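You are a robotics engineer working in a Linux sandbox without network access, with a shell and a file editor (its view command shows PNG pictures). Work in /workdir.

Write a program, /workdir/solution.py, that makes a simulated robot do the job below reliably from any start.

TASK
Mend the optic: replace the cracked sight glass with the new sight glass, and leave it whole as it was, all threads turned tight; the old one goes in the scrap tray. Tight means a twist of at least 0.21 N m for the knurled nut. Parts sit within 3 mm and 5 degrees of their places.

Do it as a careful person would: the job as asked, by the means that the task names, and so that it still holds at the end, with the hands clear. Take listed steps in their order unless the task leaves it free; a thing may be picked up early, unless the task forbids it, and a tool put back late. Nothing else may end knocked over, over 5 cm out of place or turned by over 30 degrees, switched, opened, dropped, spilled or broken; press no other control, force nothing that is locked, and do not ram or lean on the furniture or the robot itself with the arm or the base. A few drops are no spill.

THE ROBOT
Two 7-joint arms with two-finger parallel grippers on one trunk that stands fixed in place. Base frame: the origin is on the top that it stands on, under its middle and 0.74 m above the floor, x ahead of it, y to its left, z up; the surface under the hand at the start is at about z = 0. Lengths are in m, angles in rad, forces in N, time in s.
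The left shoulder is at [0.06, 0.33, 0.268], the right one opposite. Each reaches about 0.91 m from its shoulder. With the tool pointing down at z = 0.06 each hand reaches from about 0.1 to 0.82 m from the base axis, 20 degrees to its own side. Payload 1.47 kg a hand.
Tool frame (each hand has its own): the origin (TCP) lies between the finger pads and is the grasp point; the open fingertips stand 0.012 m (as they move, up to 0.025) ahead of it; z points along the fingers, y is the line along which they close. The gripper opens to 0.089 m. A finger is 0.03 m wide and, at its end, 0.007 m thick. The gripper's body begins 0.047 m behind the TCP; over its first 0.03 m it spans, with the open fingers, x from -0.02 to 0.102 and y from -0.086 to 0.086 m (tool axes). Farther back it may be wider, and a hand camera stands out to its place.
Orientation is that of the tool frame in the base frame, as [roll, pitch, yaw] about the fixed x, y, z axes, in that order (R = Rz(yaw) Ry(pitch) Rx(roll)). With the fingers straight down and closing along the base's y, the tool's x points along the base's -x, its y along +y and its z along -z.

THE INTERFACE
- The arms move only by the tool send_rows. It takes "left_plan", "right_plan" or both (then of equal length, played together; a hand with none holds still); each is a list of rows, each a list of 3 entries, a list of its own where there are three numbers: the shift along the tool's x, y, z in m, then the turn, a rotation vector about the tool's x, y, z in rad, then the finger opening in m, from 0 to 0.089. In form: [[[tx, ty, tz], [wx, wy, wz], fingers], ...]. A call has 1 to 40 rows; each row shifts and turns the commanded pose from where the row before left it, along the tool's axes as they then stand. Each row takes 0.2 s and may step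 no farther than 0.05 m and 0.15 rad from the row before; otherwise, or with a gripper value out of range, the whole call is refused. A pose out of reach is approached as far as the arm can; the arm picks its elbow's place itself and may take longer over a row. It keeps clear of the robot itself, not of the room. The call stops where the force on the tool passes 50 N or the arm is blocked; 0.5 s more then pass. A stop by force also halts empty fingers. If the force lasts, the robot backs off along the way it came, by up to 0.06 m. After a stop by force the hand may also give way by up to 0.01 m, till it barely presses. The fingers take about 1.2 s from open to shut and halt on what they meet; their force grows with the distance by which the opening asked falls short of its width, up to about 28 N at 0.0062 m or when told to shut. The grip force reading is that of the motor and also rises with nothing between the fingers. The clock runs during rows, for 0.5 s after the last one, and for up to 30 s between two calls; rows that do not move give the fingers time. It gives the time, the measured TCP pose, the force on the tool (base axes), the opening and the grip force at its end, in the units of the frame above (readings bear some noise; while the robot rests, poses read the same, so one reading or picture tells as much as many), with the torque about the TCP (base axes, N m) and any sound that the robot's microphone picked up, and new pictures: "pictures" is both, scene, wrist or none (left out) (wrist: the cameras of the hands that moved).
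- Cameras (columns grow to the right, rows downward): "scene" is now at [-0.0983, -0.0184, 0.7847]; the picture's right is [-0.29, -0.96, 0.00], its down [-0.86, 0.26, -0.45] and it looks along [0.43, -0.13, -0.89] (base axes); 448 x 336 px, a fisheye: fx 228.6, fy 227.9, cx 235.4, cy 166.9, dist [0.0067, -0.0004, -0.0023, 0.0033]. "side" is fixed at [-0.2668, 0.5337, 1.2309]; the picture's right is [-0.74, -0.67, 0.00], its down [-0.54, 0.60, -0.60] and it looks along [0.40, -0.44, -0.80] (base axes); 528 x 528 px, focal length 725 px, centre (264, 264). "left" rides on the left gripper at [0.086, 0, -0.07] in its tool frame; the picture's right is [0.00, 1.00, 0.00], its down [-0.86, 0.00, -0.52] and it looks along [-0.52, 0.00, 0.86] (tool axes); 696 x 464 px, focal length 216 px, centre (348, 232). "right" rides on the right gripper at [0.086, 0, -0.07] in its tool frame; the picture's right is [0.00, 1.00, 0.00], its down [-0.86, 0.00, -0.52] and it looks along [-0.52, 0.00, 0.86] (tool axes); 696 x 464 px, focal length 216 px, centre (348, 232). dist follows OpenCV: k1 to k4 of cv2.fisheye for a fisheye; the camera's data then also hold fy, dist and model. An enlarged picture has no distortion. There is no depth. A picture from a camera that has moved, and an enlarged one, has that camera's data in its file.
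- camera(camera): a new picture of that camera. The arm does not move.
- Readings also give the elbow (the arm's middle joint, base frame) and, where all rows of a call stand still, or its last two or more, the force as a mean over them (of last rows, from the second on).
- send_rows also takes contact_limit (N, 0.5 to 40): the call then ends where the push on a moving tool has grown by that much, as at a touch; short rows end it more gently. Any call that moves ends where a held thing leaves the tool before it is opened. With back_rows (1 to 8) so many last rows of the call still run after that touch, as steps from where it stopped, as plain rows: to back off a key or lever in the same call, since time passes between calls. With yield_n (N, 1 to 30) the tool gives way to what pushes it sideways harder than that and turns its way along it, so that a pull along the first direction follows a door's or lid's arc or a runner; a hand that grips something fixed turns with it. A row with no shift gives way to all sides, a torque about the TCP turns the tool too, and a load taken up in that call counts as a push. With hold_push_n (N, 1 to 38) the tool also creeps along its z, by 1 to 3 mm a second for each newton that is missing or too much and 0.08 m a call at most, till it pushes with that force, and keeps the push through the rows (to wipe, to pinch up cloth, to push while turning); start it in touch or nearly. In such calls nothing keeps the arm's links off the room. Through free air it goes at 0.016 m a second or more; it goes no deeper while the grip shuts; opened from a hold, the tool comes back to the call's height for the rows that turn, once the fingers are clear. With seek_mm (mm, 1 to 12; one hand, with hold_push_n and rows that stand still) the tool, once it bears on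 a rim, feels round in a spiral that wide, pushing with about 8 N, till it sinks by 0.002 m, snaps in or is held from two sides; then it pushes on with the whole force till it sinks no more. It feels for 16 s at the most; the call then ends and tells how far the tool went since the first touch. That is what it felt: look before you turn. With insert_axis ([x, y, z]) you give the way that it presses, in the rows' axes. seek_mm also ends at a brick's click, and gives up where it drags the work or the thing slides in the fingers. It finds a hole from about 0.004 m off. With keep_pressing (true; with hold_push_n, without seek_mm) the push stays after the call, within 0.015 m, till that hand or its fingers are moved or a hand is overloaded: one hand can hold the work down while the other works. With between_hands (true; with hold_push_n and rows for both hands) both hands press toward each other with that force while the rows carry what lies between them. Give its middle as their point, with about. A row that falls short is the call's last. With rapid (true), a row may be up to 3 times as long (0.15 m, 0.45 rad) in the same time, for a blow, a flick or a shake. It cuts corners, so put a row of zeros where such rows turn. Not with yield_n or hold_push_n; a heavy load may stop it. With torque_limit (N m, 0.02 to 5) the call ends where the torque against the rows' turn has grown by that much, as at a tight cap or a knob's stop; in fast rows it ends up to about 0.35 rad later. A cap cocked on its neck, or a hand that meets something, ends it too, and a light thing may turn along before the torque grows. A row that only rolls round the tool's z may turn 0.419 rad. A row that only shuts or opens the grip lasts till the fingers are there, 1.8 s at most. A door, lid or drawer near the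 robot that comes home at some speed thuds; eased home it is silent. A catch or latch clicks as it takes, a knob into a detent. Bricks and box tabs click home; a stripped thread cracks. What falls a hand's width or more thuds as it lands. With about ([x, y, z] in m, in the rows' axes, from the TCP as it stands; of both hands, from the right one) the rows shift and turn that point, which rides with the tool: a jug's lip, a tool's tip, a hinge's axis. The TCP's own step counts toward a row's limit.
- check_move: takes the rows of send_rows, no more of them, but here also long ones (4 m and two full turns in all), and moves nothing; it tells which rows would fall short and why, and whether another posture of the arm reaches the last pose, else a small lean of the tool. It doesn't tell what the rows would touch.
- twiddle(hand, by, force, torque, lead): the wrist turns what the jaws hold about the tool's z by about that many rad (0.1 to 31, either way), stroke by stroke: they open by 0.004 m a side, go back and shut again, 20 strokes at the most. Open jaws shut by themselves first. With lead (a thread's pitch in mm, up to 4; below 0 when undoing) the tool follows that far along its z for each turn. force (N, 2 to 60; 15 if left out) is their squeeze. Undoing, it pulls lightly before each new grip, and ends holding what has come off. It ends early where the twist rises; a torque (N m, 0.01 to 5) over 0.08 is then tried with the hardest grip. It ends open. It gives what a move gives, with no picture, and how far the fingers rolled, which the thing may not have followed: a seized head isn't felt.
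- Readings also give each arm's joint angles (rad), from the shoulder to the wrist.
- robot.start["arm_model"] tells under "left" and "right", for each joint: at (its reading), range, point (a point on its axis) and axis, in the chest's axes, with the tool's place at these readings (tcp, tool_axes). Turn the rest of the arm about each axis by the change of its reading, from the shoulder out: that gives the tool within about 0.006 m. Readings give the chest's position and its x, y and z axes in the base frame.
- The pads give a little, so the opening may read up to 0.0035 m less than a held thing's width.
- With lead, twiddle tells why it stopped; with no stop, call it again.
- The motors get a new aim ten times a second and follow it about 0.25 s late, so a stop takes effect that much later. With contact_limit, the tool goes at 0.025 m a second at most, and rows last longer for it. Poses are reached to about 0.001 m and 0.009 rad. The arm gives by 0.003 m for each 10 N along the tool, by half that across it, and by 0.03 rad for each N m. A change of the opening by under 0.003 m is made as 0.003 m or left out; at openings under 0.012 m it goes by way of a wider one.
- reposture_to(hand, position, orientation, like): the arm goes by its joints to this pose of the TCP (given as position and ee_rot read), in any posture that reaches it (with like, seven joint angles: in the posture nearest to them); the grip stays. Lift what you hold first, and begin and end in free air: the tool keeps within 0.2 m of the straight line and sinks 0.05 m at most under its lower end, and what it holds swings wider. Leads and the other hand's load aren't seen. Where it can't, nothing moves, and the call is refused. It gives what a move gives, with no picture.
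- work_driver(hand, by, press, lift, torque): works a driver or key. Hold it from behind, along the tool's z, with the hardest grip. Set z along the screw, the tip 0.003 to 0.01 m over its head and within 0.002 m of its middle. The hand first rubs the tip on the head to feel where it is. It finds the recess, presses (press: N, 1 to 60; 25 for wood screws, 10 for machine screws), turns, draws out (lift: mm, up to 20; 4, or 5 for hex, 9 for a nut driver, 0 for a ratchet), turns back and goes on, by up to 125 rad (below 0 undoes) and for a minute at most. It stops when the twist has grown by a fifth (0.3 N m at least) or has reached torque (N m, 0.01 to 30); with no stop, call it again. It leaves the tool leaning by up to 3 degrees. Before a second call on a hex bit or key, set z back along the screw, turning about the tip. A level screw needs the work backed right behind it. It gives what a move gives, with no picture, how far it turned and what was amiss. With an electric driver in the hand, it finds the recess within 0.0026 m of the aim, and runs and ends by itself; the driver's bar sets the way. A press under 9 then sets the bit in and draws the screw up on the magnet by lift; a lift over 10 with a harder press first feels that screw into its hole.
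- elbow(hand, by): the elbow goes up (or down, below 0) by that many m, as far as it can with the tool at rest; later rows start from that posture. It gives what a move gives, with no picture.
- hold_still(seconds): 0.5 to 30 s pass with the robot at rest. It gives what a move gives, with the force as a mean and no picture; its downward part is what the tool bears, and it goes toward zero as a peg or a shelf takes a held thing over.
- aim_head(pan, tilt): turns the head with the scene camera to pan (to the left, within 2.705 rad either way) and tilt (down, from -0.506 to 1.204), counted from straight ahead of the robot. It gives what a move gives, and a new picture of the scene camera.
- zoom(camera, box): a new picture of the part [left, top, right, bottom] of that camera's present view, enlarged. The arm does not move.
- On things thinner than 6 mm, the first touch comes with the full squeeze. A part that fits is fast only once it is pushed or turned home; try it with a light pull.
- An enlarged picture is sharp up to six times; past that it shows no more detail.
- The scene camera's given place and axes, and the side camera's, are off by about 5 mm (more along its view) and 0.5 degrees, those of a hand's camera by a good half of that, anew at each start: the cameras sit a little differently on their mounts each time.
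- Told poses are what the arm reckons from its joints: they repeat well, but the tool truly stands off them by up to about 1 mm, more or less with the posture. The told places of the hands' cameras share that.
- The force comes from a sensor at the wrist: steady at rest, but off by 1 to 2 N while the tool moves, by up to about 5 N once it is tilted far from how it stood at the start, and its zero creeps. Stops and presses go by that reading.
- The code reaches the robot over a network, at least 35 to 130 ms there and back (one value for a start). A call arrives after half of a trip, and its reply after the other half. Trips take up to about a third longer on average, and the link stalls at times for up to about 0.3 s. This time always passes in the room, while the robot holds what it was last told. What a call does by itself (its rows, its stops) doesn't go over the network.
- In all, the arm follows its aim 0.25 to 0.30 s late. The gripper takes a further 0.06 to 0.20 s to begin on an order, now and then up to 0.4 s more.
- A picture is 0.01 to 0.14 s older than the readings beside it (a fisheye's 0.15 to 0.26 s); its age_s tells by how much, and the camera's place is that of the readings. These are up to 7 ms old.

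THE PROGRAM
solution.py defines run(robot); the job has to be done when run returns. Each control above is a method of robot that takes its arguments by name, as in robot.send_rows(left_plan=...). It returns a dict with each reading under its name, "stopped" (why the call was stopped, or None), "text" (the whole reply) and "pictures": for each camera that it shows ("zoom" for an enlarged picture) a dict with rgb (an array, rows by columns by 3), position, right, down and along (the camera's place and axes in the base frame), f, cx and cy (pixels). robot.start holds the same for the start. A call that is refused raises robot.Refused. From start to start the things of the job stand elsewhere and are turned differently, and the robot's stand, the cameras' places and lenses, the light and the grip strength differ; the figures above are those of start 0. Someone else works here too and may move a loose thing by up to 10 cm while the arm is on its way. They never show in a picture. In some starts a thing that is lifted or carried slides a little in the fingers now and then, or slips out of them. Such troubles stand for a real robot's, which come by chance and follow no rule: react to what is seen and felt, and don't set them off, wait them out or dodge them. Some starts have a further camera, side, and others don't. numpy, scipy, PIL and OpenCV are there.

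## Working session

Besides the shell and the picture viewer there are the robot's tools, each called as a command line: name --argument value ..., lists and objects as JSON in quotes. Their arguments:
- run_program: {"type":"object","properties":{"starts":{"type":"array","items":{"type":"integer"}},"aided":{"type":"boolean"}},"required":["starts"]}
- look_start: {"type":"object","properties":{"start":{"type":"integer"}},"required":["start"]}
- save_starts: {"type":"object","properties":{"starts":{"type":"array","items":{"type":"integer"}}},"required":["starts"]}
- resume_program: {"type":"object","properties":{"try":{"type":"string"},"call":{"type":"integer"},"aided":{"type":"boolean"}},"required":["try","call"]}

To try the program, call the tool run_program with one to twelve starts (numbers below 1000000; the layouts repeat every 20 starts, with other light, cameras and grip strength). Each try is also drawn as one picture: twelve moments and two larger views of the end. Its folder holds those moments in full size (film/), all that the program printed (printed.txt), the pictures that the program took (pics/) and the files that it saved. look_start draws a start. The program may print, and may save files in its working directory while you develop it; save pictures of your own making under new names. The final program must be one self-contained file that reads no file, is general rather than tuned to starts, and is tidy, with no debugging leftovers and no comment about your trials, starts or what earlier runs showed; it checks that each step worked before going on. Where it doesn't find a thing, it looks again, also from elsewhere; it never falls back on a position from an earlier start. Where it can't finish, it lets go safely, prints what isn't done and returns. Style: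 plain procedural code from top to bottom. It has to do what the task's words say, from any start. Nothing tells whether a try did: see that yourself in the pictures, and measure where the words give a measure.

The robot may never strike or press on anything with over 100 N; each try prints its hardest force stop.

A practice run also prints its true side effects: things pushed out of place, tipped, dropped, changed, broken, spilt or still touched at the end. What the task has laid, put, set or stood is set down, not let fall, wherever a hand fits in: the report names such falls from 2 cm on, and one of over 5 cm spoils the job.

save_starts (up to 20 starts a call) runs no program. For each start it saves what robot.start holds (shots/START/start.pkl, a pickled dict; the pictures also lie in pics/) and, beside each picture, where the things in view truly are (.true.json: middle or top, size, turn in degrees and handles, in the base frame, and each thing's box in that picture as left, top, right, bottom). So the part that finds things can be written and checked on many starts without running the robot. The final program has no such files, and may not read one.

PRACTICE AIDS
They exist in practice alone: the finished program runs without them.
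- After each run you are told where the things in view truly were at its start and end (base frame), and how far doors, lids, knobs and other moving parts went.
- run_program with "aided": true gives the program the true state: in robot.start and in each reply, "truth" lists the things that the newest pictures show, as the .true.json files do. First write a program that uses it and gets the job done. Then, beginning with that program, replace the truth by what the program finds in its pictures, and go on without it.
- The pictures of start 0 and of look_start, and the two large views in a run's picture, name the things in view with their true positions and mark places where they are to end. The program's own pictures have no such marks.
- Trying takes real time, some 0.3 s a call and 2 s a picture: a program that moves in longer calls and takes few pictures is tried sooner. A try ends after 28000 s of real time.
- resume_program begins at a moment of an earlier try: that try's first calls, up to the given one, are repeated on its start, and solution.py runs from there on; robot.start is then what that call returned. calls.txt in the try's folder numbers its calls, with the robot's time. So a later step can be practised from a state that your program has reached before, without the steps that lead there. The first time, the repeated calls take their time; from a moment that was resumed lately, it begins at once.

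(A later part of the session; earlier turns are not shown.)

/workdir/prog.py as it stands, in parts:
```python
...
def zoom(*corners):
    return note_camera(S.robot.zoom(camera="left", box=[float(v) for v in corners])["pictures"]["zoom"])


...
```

View /workdir/v/end033.png

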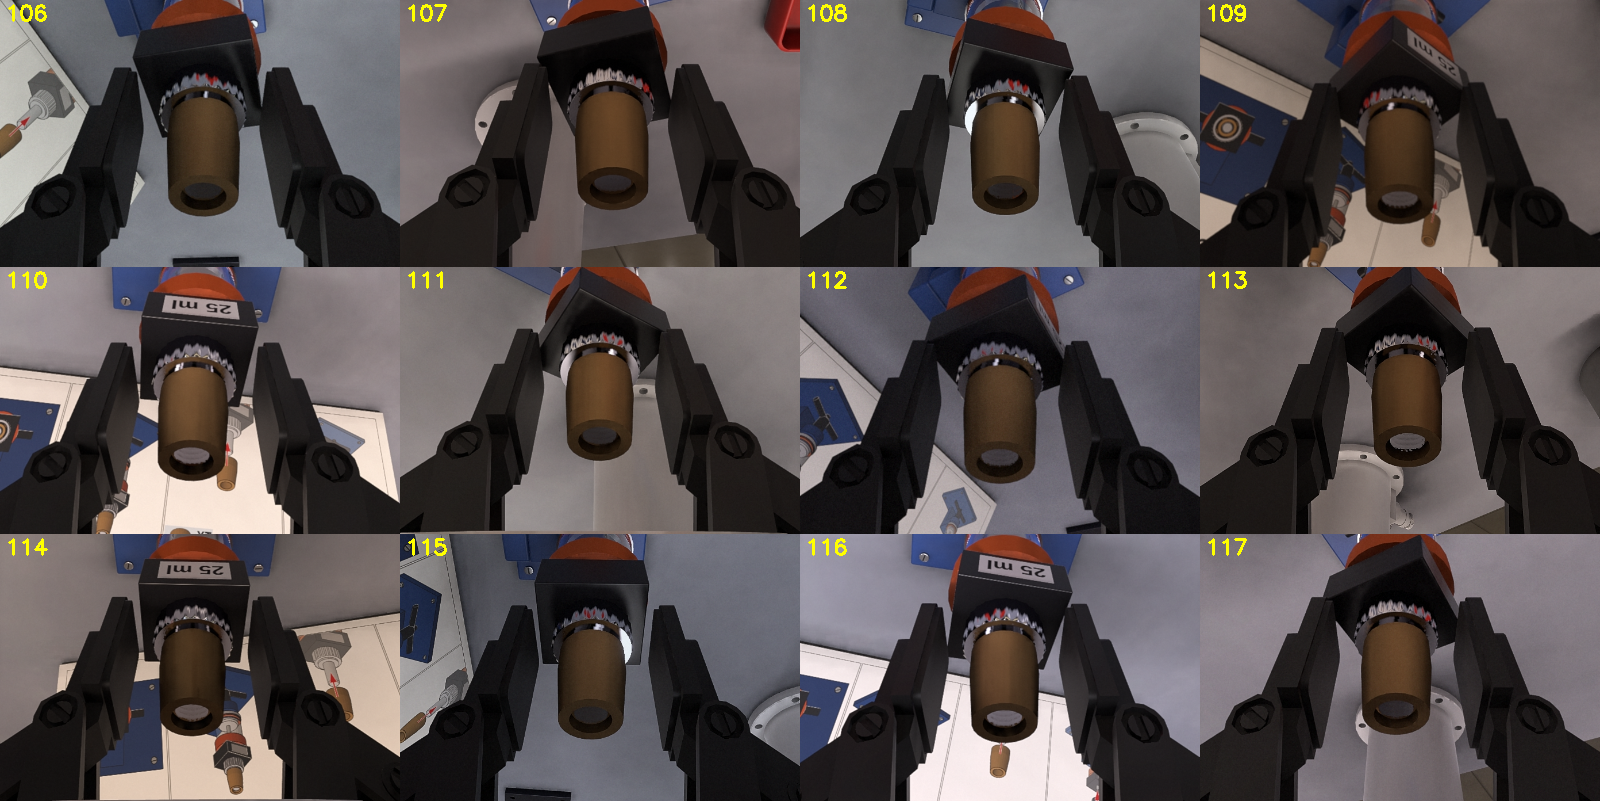

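run_program --starts '[118,119,120,121,122,123,124,125,126,127,128,129]' --aided false

```text
start 118: the program ran to its end; ended at 642 s after 479 calls; force stops 0; side effects: none; picture: runs/034_start118/film.png
truly, at the start (base frame, m): new sight glass middle [0.106, 0.075, 0.019], turned 106.0 degrees; top seal middle [0.205, 0.17, 0.116], turned -90.0 degrees; optic head middle [0.205, 0.17, 0.132], turned -90.0 degrees; knurled nut middle [0.205, 0.17, 0.16], turned -90.0 degrees; cork middle [0.205, 0.17, 0.168], turned -90.0 degrees; cracked sight glass middle [0.205, 0.17, 0.095], turned -90.0 degrees; optic scrap top [0.175, -0.182, 0.004], turned -61.0 degrees; leaflet middle [0.48, 0.206, 0.133], turned -79.0 degrees; clamp bar middle [0.285, 0.61, 0.004], turned -97.0 degrees
truly, at the end (base frame, m): new sight glass middle [0.205, 0.17, 0.095], turned -74.0 degrees; top seal middle [0.205, 0.17, 0.116], turned -90.0 degrees; optic head middle [0.205, 0.17, 0.132], turned -90.0 degrees; knurled nut middle [0.205, 0.17, 0.16], turned 43.0 degrees; cork middle [0.205, 0.17, 0.168], turned 43.0 degrees; cracked sight glass middle [0.179, -0.184, 0.023], turned -95.0 degrees; optic scrap top [0.175, -0.182, 0.004], turned -61.0 degrees; leaflet middle [0.48, 0.206, 0.133], turned -79.0 degrees
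Setback: the head is not where it was.
The nut took a twist of 0.44 N m.
The new glass is in, the nut is tight and the old glass is in the tray.

start 119: the program ran to its end; ended at 606 s after 456 calls; force stops 0; side effects: none; picture: runs/034_start119/film.png
truly, at the start (base frame, m): new sight glass middle [0.232, -0.067, 0.019], turned -126.0 degrees; top seal middle [0.205, 0.07, 0.116], turned -90.0 degrees; optic head middle [0.205, 0.07, 0.132], turned -90.0 degrees; knurled nut middle [0.205, 0.07, 0.16], turned -90.0 degrees; cork middle [0.205, 0.07, 0.168], turned -90.0 degrees; cracked sight glass middle [0.205, 0.07, 0.095], turned -90.0 degrees; optic scrap top [0.239, -0.285, 0.004], turned -90.0 degrees; leaflet middle [0.447, -0.024, 0.133], turned -98.0 degrees; scrap tray middle [0.239, -0.285, 0.015], turned -90.0 degrees
truly, at the end (base frame, m): new sight glass middle [0.205, 0.07, 0.095], turned -127.0 degrees; top seal middle [0.205, 0.07, 0.116], turned -23.0 degrees; optic head middle [0.205, 0.07, 0.132], turned -90.0 degrees; knurled nut middle [0.205, 0.07, 0.16], turned 124.0 degrees; cork middle [0.205, 0.07, 0.168], turned 124.0 degrees; cracked sight glass middle [0.242, -0.286, 0.023], turned -112.0 degrees; optic scrap top [0.239, -0.285, 0.004], turned -90.0 degrees; leaflet middle [0.447, -0.024, 0.133], turned -98.0 degrees
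The nut took a twist of 0.47 N m.
The new glass is in, the nut is tight and the old glass is in the tray.

start 120: the program ran to its end; ended at 694 s after 496 calls; force stops 0; side effects: none; picture: runs/034_start120/film.png
truly, at the start (base frame, m): new sight glass middle [0.255, -0.089, 0.019], turned 91.0 degrees; top seal middle [0.305, 0.07, 0.116], turned -90.0 degrees; optic head middle [0.305, 0.07, 0.132], turned -90.0 degrees; knurled nut middle [0.305, 0.07, 0.16], turned -90.0 degrees; cork middle [0.305, 0.07, 0.168], turned -90.0 degrees; cracked sight glass middle [0.305, 0.07, 0.095], turned -90.0 degrees; optic scrap top [0.28, -0.231, 0.004], turned 153.0 degrees; leaflet middle [0.484, 0.187, 0.133], turned -83.0 degrees; scrap tray middle [0.28, -0.231, 0.015], turned 153.0 degrees
truly, at the end (base frame, m): new sight glass middle [0.305, 0.07, 0.095], turned 91.0 degrees; top seal middle [0.305, 0.07, 0.116], turned -84.0 degrees; optic head middle [0.305, 0.07, 0.132], turned -90.0 degrees; knurled nut middle [0.305, 0.07, 0.16], turned -156.0 degrees; cork middle [0.305, 0.07, 0.168], turned -156.0 degrees; cracked sight glass middle [0.282, -0.232, 0.023], turned -90.0 degrees; optic scrap top [0.28, -0.231, 0.004], turned 153.0 degrees; leaflet middle [0.484, 0.187, 0.133], turned -83.0 degrees; scrap tray middle [0.28, -0.231, 0.015], turned 153.0 degrees
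Setback: the head slipped out of the fingers.
The nut took a twist of 0.48 N m.
The new glass is in, the nut is tight and the old glass is in the tray.

start 121: the program ran to its end; ended at 643 s after 488 calls; force stops 0; side effects: none; picture: runs/034_start121/film.png
truly, at the start (base frame, m): new sight glass middle [0.357, 0.032, 0.019], turned -107.0 degrees; top seal middle [0.255, 0.12, 0.116], turned -90.0 degrees; optic head middle [0.255, 0.12, 0.132], turned -90.0 degrees; knurled nut middle [0.255, 0.12, 0.16], turned -90.0 degrees; cork middle [0.255, 0.12, 0.168], turned -90.0 degrees; cracked sight glass middle [0.255, 0.12, 0.095], turned -90.0 degrees; optic scrap top [0.284, -0.099, 0.004], turned -94.0 degrees; leaflet middle [0.517, 0.065, 0.133], turned -87.0 degrees; scrap tray middle [0.284, -0.099, 0.015], turned -94.0 degrees
truly, at the end (base frame, m): new sight glass middle [0.255, 0.12, 0.095], turned -107.0 degrees; top seal middle [0.254, 0.12, 0.116], turned -75.0 degrees; optic head middle [0.255, 0.12, 0.132], turned -89.0 degrees; knurled nut middle [0.255, 0.12, 0.16], turned 48.0 degrees; cork middle [0.255, 0.12, 0.168], turned 48.0 degrees; cracked sight glass middle [0.287, -0.098, 0.023], turned -90.0 degrees; optic scrap top [0.284, -0.099, 0.004], turned -94.0 degrees; leaflet middle [0.517, 0.065, 0.133], turned -87.0 degrees; scrap tray middle [0.284, -0.099, 0.015], turned -94.0 degrees
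Setback: the nut slipped out of the fingers.
The nut took a twist of 0.45 N m.
The new glass is in, the nut is tight and the old glass is in the tray.

start 122: the program ran to its end; ended at 667 s after 492 calls; force stops 0; side effects: none; picture: runs/034_start122/film.png
truly, at the start (base frame, m): new sight glass middle [0.257, 0.063, 0.019], turned -4.0 degrees; top seal middle [0.255, 0.22, 0.116], turned -90.0 degrees; optic head middle [0.255, 0.22, 0.132], turned -90.0 degrees; knurled nut middle [0.255, 0.22, 0.16], turned -90.0 degrees; cork middle [0.255, 0.22, 0.168], turned -90.0 degrees; cracked sight glass middle [0.255, 0.22, 0.095], turned -90.0 degrees; optic scrap top [0.156, -0.059, 0.004], turned -53.0 degrees; leaflet middle [0.447, 0.213, 0.133], turned -84.0 degrees
truly, at the end (base frame, m): new sight glass middle [0.255, 0.22, 0.095], turned -3.0 degrees; top seal middle [0.255, 0.22, 0.116], turned -90.0 degrees; optic head middle [0.255, 0.22, 0.132], turned -90.0 degrees; knurled nut middle [0.255, 0.22, 0.16], turned 108.0 degrees; cork middle [0.255, 0.22, 0.168], turned 108.0 degrees; cracked sight glass middle [0.159, -0.058, 0.023], turned -68.0 degrees; optic scrap top [0.156, -0.059, 0.004], turned -53.0 degrees; leaflet middle [0.447, 0.213, 0.133], turned -84.0 degrees; scrap tray middle [0.156, -0.059, 0.015], turned -53.0 degrees
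The nut took a twist of 0.36 N m.
The new glass is in, the nut is tight and the old glass is in the tray.

start 123: the program ran to its end; ended at 669 s after 502 calls; force stops 0; side effects: none; picture: runs/034_start123/film.png
truly, at the start (base frame, m): new sight glass middle [0.352, 0.068, 0.019], turned -107.0 degrees; top seal middle [0.305, 0.22, 0.116], turned -90.0 degrees; optic head middle [0.305, 0.22, 0.132], turned -90.0 degrees; knurled nut middle [0.305, 0.22, 0.16], turned -90.0 degrees; cork middle [0.305, 0.22, 0.168], turned -90.0 degrees; cracked sight glass middle [0.305, 0.22, 0.095], turned -90.0 degrees; optic scrap top [0.319, -0.071, 0.004], turned 3.0 degrees
truly, at the end (base frame, m): new sight glass middle [0.305, 0.22, 0.095], turned -106.0 degrees; top seal middle [0.305, 0.22, 0.116], turned -92.0 degrees; optic head middle [0.305, 0.22, 0.132], turned -90.0 degrees; knurled nut middle [0.305, 0.22, 0.16], turned -163.0 degrees; cork middle [0.305, 0.22, 0.168], turned -163.0 degrees; cracked sight glass middle [0.32, -0.072, 0.023], turned -91.0 degrees; optic scrap top [0.319, -0.071, 0.004], turned 3.0 degrees; leaflet middle [0.562, 0.195, 0.133], turned -77.0 degrees; scrap tray middle [0.319, -0.071, 0.015], turned 3.0 degrees
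The nut took a twist of 0.43 N m.
The new glass is in, the nut is tight and the old glass is in the tray.

start 124: the program ran to its end; ended at 658 s after 489 calls; force stops 0; side effects: none; picture: runs/034_start124/film.png
truly, at the start (base frame, m): new sight glass middle [0.215, 0.198, 0.019], turned 83.0 degrees; top seal middle [0.305, 0.22, 0.116], turned -90.0 degrees; optic head middle [0.305, 0.22, 0.132], turned -90.0 degrees; knurled nut middle [0.305, 0.22, 0.16], turned -90.0 degrees; cork middle [0.305, 0.22, 0.168], turned -90.0 degrees; cracked sight glass middle [0.305, 0.22, 0.095], turned -90.0 degrees; optic scrap top [0.229, -0.071, 0.004], turned -39.0 degrees; leaflet middle [0.583, 0.087, 0.133], turned -85.0 degrees; scrap tray middle [0.229, -0.071, 0.015], turned -39.0 degrees
truly, at the end (base frame, m): new sight glass middle [0.305, 0.221, 0.095], turned 82.0 degrees; top seal middle [0.305, 0.22, 0.116], turned -89.0 degrees; optic head middle [0.305, 0.22, 0.132], turned -90.0 degrees; knurled nut middle [0.305, 0.22, 0.16], turned 170.0 degrees; cork middle [0.305, 0.22, 0.168], turned 170.0 degrees; cracked sight glass middle [0.233, -0.072, 0.023], turned -90.0 degrees; optic scrap top [0.229, -0.071, 0.004], turned -39.0 degrees; leaflet middle [0.583, 0.087, 0.133], turned -85.0 degrees; scrap tray middle [0.229, -0.071, 0.015], turned -39.0 degrees
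The nut took a twist of 0.47 N m.
The new glass is in, the nut is tight and the old glass is in the tray.

start 125: the program ran to its end; ended at 606 s after 434 calls; force stops 0; side effects: none; picture: runs/034_start125/film.png
truly, at the start (base frame, m): new sight glass middle [0.094, 0.148, 0.019], turned 41.0 degrees; top seal middle [0.205, 0.12, 0.116], turned -90.0 degrees; optic head middle [0.205, 0.12, 0.132], turned -90.0 degrees; knurled nut middle [0.205, 0.12, 0.16], turned -90.0 degrees; cork middle [0.205, 0.12, 0.168], turned -90.0 degrees; cracked sight glass middle [0.205, 0.12, 0.095], turned -90.0 degrees; optic scrap top [0.117, -0.179, 0.004], turned -156.0 degrees; leaflet middle [0.427, 0.075, 0.133], turned -102.0 degrees
truly, at the end (base frame, m): new sight glass middle [0.205, 0.12, 0.095], turned 63.0 degrees; top seal middle [0.205, 0.12, 0.116], turned -86.0 degrees; optic head middle [0.205, 0.12, 0.132], turned -90.0 degrees; knurled nut middle [0.205, 0.12, 0.16], turned 41.0 degrees; cork middle [0.205, 0.12, 0.168], turned 41.0 degrees; cracked sight glass middle [0.119, -0.179, 0.023], turned -67.0 degrees; optic scrap top [0.117, -0.179, 0.004], turned -156.0 degrees; leaflet middle [0.427, 0.075, 0.133], turned -102.0 degrees
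The nut took a twist of 0.45 N m.
The new glass is in, the nut is tight and the old glass is in the tray.

start 126: the program ran to its end; ended at 627 s after 472 calls; force stops 0; side effects: none; picture: runs/034_start126/film.png
truly, at the start (base frame, m): new sight glass middle [0.365, 0.022, 0.019], turned 42.0 degrees; top seal middle [0.305, 0.17, 0.116], turned -90.0 degrees; optic head middle [0.305, 0.17, 0.132], turned -90.0 degrees; knurled nut middle [0.305, 0.17, 0.16], turned -90.0 degrees; cork middle [0.305, 0.17, 0.168], turned -90.0 degrees; cracked sight glass middle [0.305, 0.17, 0.095], turned -90.0 degrees; optic scrap top [0.206, 0.013, 0.004], turned -172.0 degrees; leaflet middle [0.545, 0.217, 0.133], turned -81.0 degrees; scrap tray middle [0.206, 0.013, 0.015], turned -172.0 degrees
truly, at the end (base frame, m): new sight glass middle [0.305, 0.17, 0.095], turned 40.0 degrees; top seal middle [0.305, 0.17, 0.116], turned -45.0 degrees; optic head middle [0.305, 0.17, 0.132], turned -91.0 degrees; knurled nut middle [0.305, 0.17, 0.16], turned 86.0 degrees; cork middle [0.305, 0.17, 0.168], turned 86.0 degrees; cracked sight glass middle [0.208, 0.013, 0.023], turned -90.0 degrees; optic scrap top [0.206, 0.013, 0.004], turned -172.0 degrees; leaflet middle [0.545, 0.217, 0.133], turned -81.0 degrees; scrap tray middle [0.206, 0.013, 0.015], turned -172.0 degrees
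The nut took a twist of 0.43 N m.
The new glass is in, the nut is tight and the old glass is in the tray.

start 127: the program ran to its end; ended at 692 s after 507 calls; force stops 0; side effects: none; picture: runs/034_start127/film.png
truly, at the start (base frame, m): new sight glass middle [0.289, 0.053, 0.019], turned -28.0 degrees; top seal middle [0.205, 0.22, 0.116], turned -90.0 degrees; optic head middle [0.205, 0.22, 0.132], turned -90.0 degrees; knurled nut middle [0.205, 0.22, 0.16], turned -90.0 degrees; cork middle [0.205, 0.22, 0.168], turned -90.0 degrees; cracked sight glass middle [0.205, 0.22, 0.095], turned -90.0 degrees; optic scrap top [0.149, 0.038, 0.004], turned 75.0 degrees; leaflet middle [0.447, 0.189, 0.133], turned -87.0 degrees; scrap tray middle [0.149, 0.038, 0.015], turned 75.0 degrees
truly, at the end (base frame, m): new sight glass middle [0.205, 0.221, 0.095], turned -28.0 degrees; top seal middle [0.205, 0.22, 0.116], turned -90.0 degrees; optic head middle [0.205, 0.221, 0.132], turned -90.0 degrees; knurled nut middle [0.205, 0.22, 0.16], turned -142.0 degrees; cork middle [0.205, 0.22, 0.168], turned -142.0 degrees; cracked sight glass middle [0.149, 0.035, 0.023], turned -141.0 degrees; optic scrap top [0.149, 0.038, 0.004], turned 75.0 degrees; leaflet middle [0.447, 0.189, 0.133], turned -87.0 degrees; scrap tray middle [0.149, 0.038, 0.015], turned 75.0 degrees
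The nut took a twist of 0.40 N m.
The new glass is in, the nut is tight and the old glass is in the tray.

start 128: the program ran to its end; ended at 642 s after 461 calls; force stops 0; side effects: none; picture: runs/034_start128/film.png
truly, at the start (base frame, m): new sight glass middle [0.348, 0.171, 0.019], turned -169.0 degrees; top seal middle [0.255, 0.17, 0.116], turned -90.0 degrees; optic head middle [0.255, 0.17, 0.132], turned -90.0 degrees; knurled nut middle [0.255, 0.17, 0.16], turned -90.0 degrees; cork middle [0.255, 0.17, 0.168], turned -90.0 degrees; cracked sight glass middle [0.255, 0.17, 0.095], turned -90.0 degrees; optic scrap top [0.202, 0.0, 0.004], turned -80.0 degrees; leaflet middle [0.513, 0.276, 0.133], turned -98.0 degrees; scrap tray middle [0.202, 0.0, 0.015], turned -80.0 degrees
truly, at the end (base frame, m): new sight glass middle [0.255, 0.17, 0.095], turned 145.0 degrees; top seal middle [0.255, 0.17, 0.116], turned -90.0 degrees; optic head middle [0.255, 0.171, 0.132], turned -90.0 degrees; knurled nut middle [0.255, 0.17, 0.16], turned -95.0 degrees; cork middle [0.255, 0.17, 0.168], turned -95.0 degrees; cracked sight glass middle [0.205, 0.0, 0.023], turned -90.0 degrees; optic scrap top [0.202, 0.0, 0.004], turned -80.0 degrees; leaflet middle [0.513, 0.276, 0.133], turned -98.0 degrees; scrap tray middle [0.202, 0.0, 0.015], turned -80.0 degrees
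The nut took a twist of 0.43 N m.
The new glass is in, the nut is tight and the old glass is in the tray.

start 129: the program ran to its end; ended at 634 s after 468 calls; force stops 0; side effects: none; picture: runs/034_start129/film.png
truly, at the start (base frame, m): new sight glass middle [0.152, -0.01, 0.019], turned 59.0 degrees; top seal middle [0.205, 0.17, 0.116], turned -90.0 degrees; optic head middle [0.205, 0.17, 0.132], turned -90.0 degrees; knurled nut middle [0.205, 0.17, 0.16], turned -90.0 degrees; cork middle [0.205, 0.17, 0.168], turned -90.0 degrees; cracked sight glass middle [0.205, 0.17, 0.095], turned -90.0 degrees; optic scrap top [0.29, -0.007, 0.004], turned -9.0 degrees; leaflet middle [0.422, 0.298, 0.133], turned -83.0 degrees; scrap tray middle [0.29, -0.007, 0.015], turned -9.0 degrees; clamp bar middle [0.285, 0.61, 0.004], turned -97.0 degrees
truly, at the end (base frame, m): new sight glass middle [0.205, 0.17, 0.095], turned 14.0 degrees; top seal middle [0.205, 0.17, 0.116], turned -90.0 degrees; optic head middle [0.205, 0.17, 0.132], turned -90.0 degrees; knurled nut middle [0.205, 0.17, 0.16], turned -176.0 degrees; cork middle [0.205, 0.17, 0.168], turned -176.0 degrees; cracked sight glass middle [0.292, -0.007, 0.023], turned -90.0 degrees; optic scrap top [0.29, -0.007, 0.004], turned -9.0 degrees; leaflet middle [0.422, 0.298, 0.133], turned -83.0 degrees; scrap tray middle [0.29, -0.007, 0.015], turned -9.0 degrees
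The nut took a twist of 0.44 N m.
The new glass is in, the nut is tight and the old glass is in the tray.
```

```bash
cd /workdir && cmp prog.py solution.py && cmp solution.py runs/034_start129/solution.py && cmp solution.py runs/033_start106/solution.py && echo "solution.py is the one that ran" ; grep -n "open(\|truth\|pickle\|^import\|^from" solution.py; for s in 120 121; do echo == $s; cat runs/034_start$s/printed.txt; grep -n -i "reposture" runs/034_start$s/calls.txt | cut -c1-160; done; head -5 runs/034_start120/calls.txt | cut -c1-250
python3 - <<'EOF'
import glob,cv2,numpy as np
ims=[]
for d in sorted(glob.glob('runs/034_start*')):
    f=sorted(p for p in glob.glob(d+'/pics/*.png') if 'zoom' in p)[-1]
    im=cv2.resize(cv2.imread(f),(400,267)); cv2.putText(im,d[-3:],(5,20),0,0.7,(0,255,255),2); ims.append(im)
cv2.imwrite('v/end034.png',np.vstack([np.hstack(ims[i:i+4]) for i in range(0,12,4)]))
EOF
```

```text
solution.py is the one that ran
5:from contextlib import suppress
6:from itertools import product
7:from types import SimpleNamespace
9:import cv2
10:import numpy as np
11:from scipy.optimize import least_squares
12:from scipy.spatial import ConvexHull
13:from scipy.spatial.transform import Rotation
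== 120
Setback: the head slipped out of the fingers.
The nut took a twist of 0.48 N m.
The new glass is in, the nut is tight and the old glass is in the tray.
2:2 6.1 s reposture_to
4:4 11.6 s reposture_to
6:6 15.4 s reposture_to
181:181 259.9 s reposture_to
== 121
Setback: the nut slipped out of the fingers.
The nut took a twist of 0.45 N m.
The new glass is in, the nut is tight and the old glass is in the tray.
2:2 5.6 s reposture_to
4:4 10.2 s reposture_to
6:6 14.4 s reposture_to
155:155 211.8 s reposture_to
1 2.8 s send_rows
2 6.1 s reposture_to
3 8.8 s send_rows
4 11.6 s reposture_to
5 14.2 s send_rows
```

View /workdir/v/end034.png

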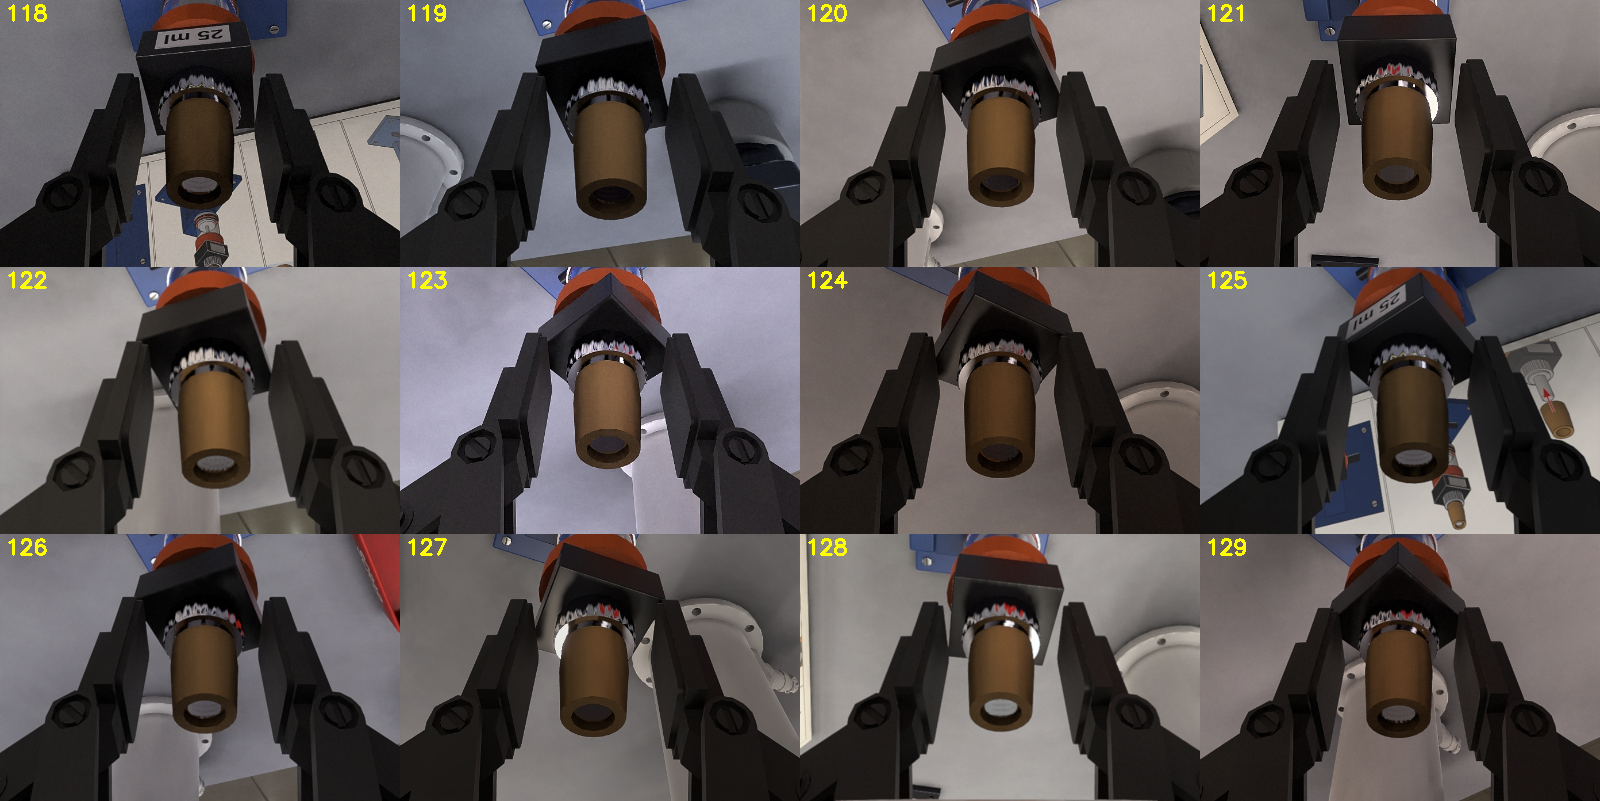

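```bash
cd /workdir && for p in "120 172 192" "121 146 166"; do set -- $p; echo == $1; sed -n "$2,$3p" runs/034_start$1/calls.txt | tr '\n' ';'; echo; done
python3 - <<'EOF'
import glob,cv2,json,numpy as np,os
rows=[]
for s,call in ((120,181),(121,155)):
    d=f'runs/034_start{s}'
    calls=[l.split() for l in open(d+'/calls.txt')]
    zooms=[c for c in calls if c[3]=='zoom']
    files=sorted(glob.glob(d+'/pics/*zoom.png'))
    print(s,len(zooms),len(files))
    k=sum(int(c[0])<call for c in zooms)
    ims=[]
    for j in range(k-1,k+3):
        im=cv2.resize(cv2.imread(files[j]),(400,267)); cv2.putText(im,f'{s} call {zooms[j][0]} t={zooms[j][1]}',(5,20),0,0.6,(0,255,255),2); ims.append(im)
    rows.append(np.hstack(ims))
cv2.imwrite('v/slips034.png',np.vstack(rows))
EOF
```

```text
== 120
172 240.4 s elbow;173 242.1 s send_rows;174 243.2 s elbow;175 243.4 s zoom;176 244.5 s send_rows;177 245.9 s send_rows;178 253.6 s send_rows;179 255.7 s send_rows;180 258.4 s send_rows;181 259.9 s reposture_to;182 261.4 s send_rows;183 263.5 s send_rows;184 263.6 s zoom;185 268.0 s send_rows;186 270.0 s send_rows;187 271.2 s elbow;188 271.3 s zoom;189 271.5 s zoom;190 271.7 s zoom;191 271.9 s zoom;192 273.3 s check_move;
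== 121
146 193.6 s send_rows;147 194.9 s send_rows;148 197.4 s send_rows;149 198.6 s send_rows;150 200.3 s send_rows;151 201.7 s send_rows;152 203.1 s send_rows;153 207.9 s send_rows;154 210.5 s send_rows;155 211.8 s reposture_to;156 213.2 s send_rows;157 215.2 s send_rows;158 215.3 s zoom;159 215.5 s check_move;160 216.3 s send_rows;161 217.7 s send_rows;162 217.8 s zoom;163 218.9 s send_rows;164 219.0 s zoom;165 222.3 s send_rows;166 222.3 s zoom;
120 99 99
121 97 97
```

View /workdir/v/slips034.png

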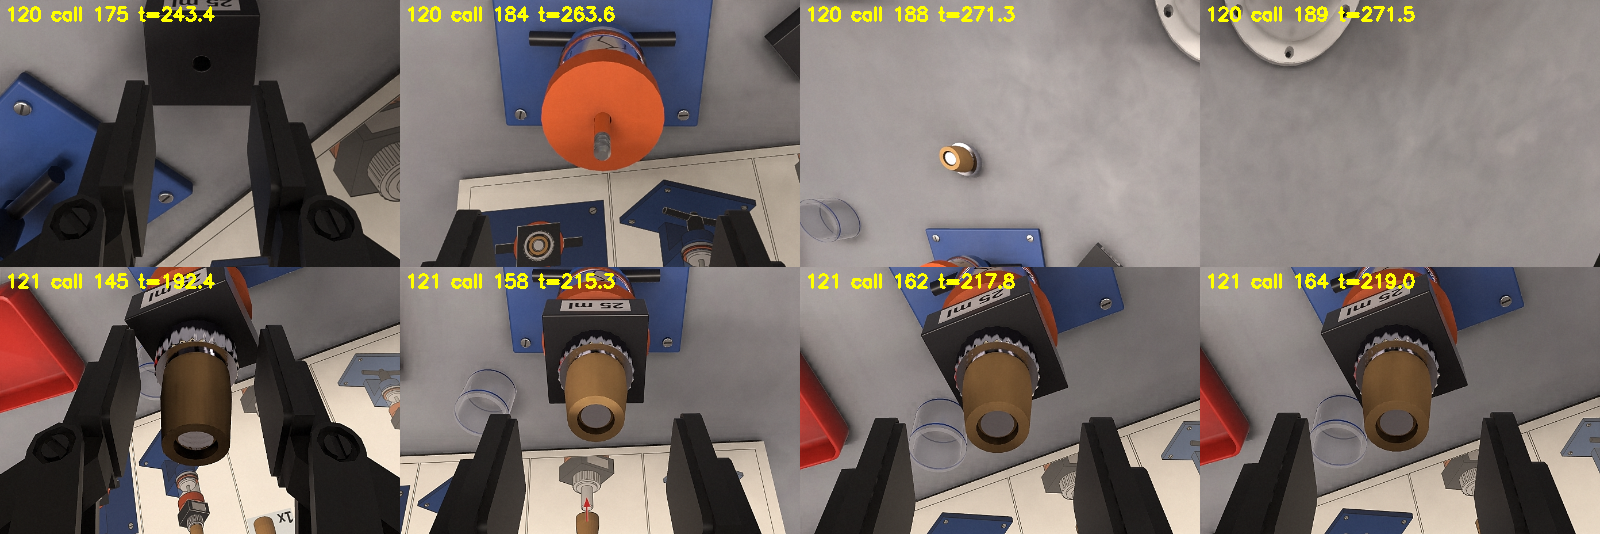

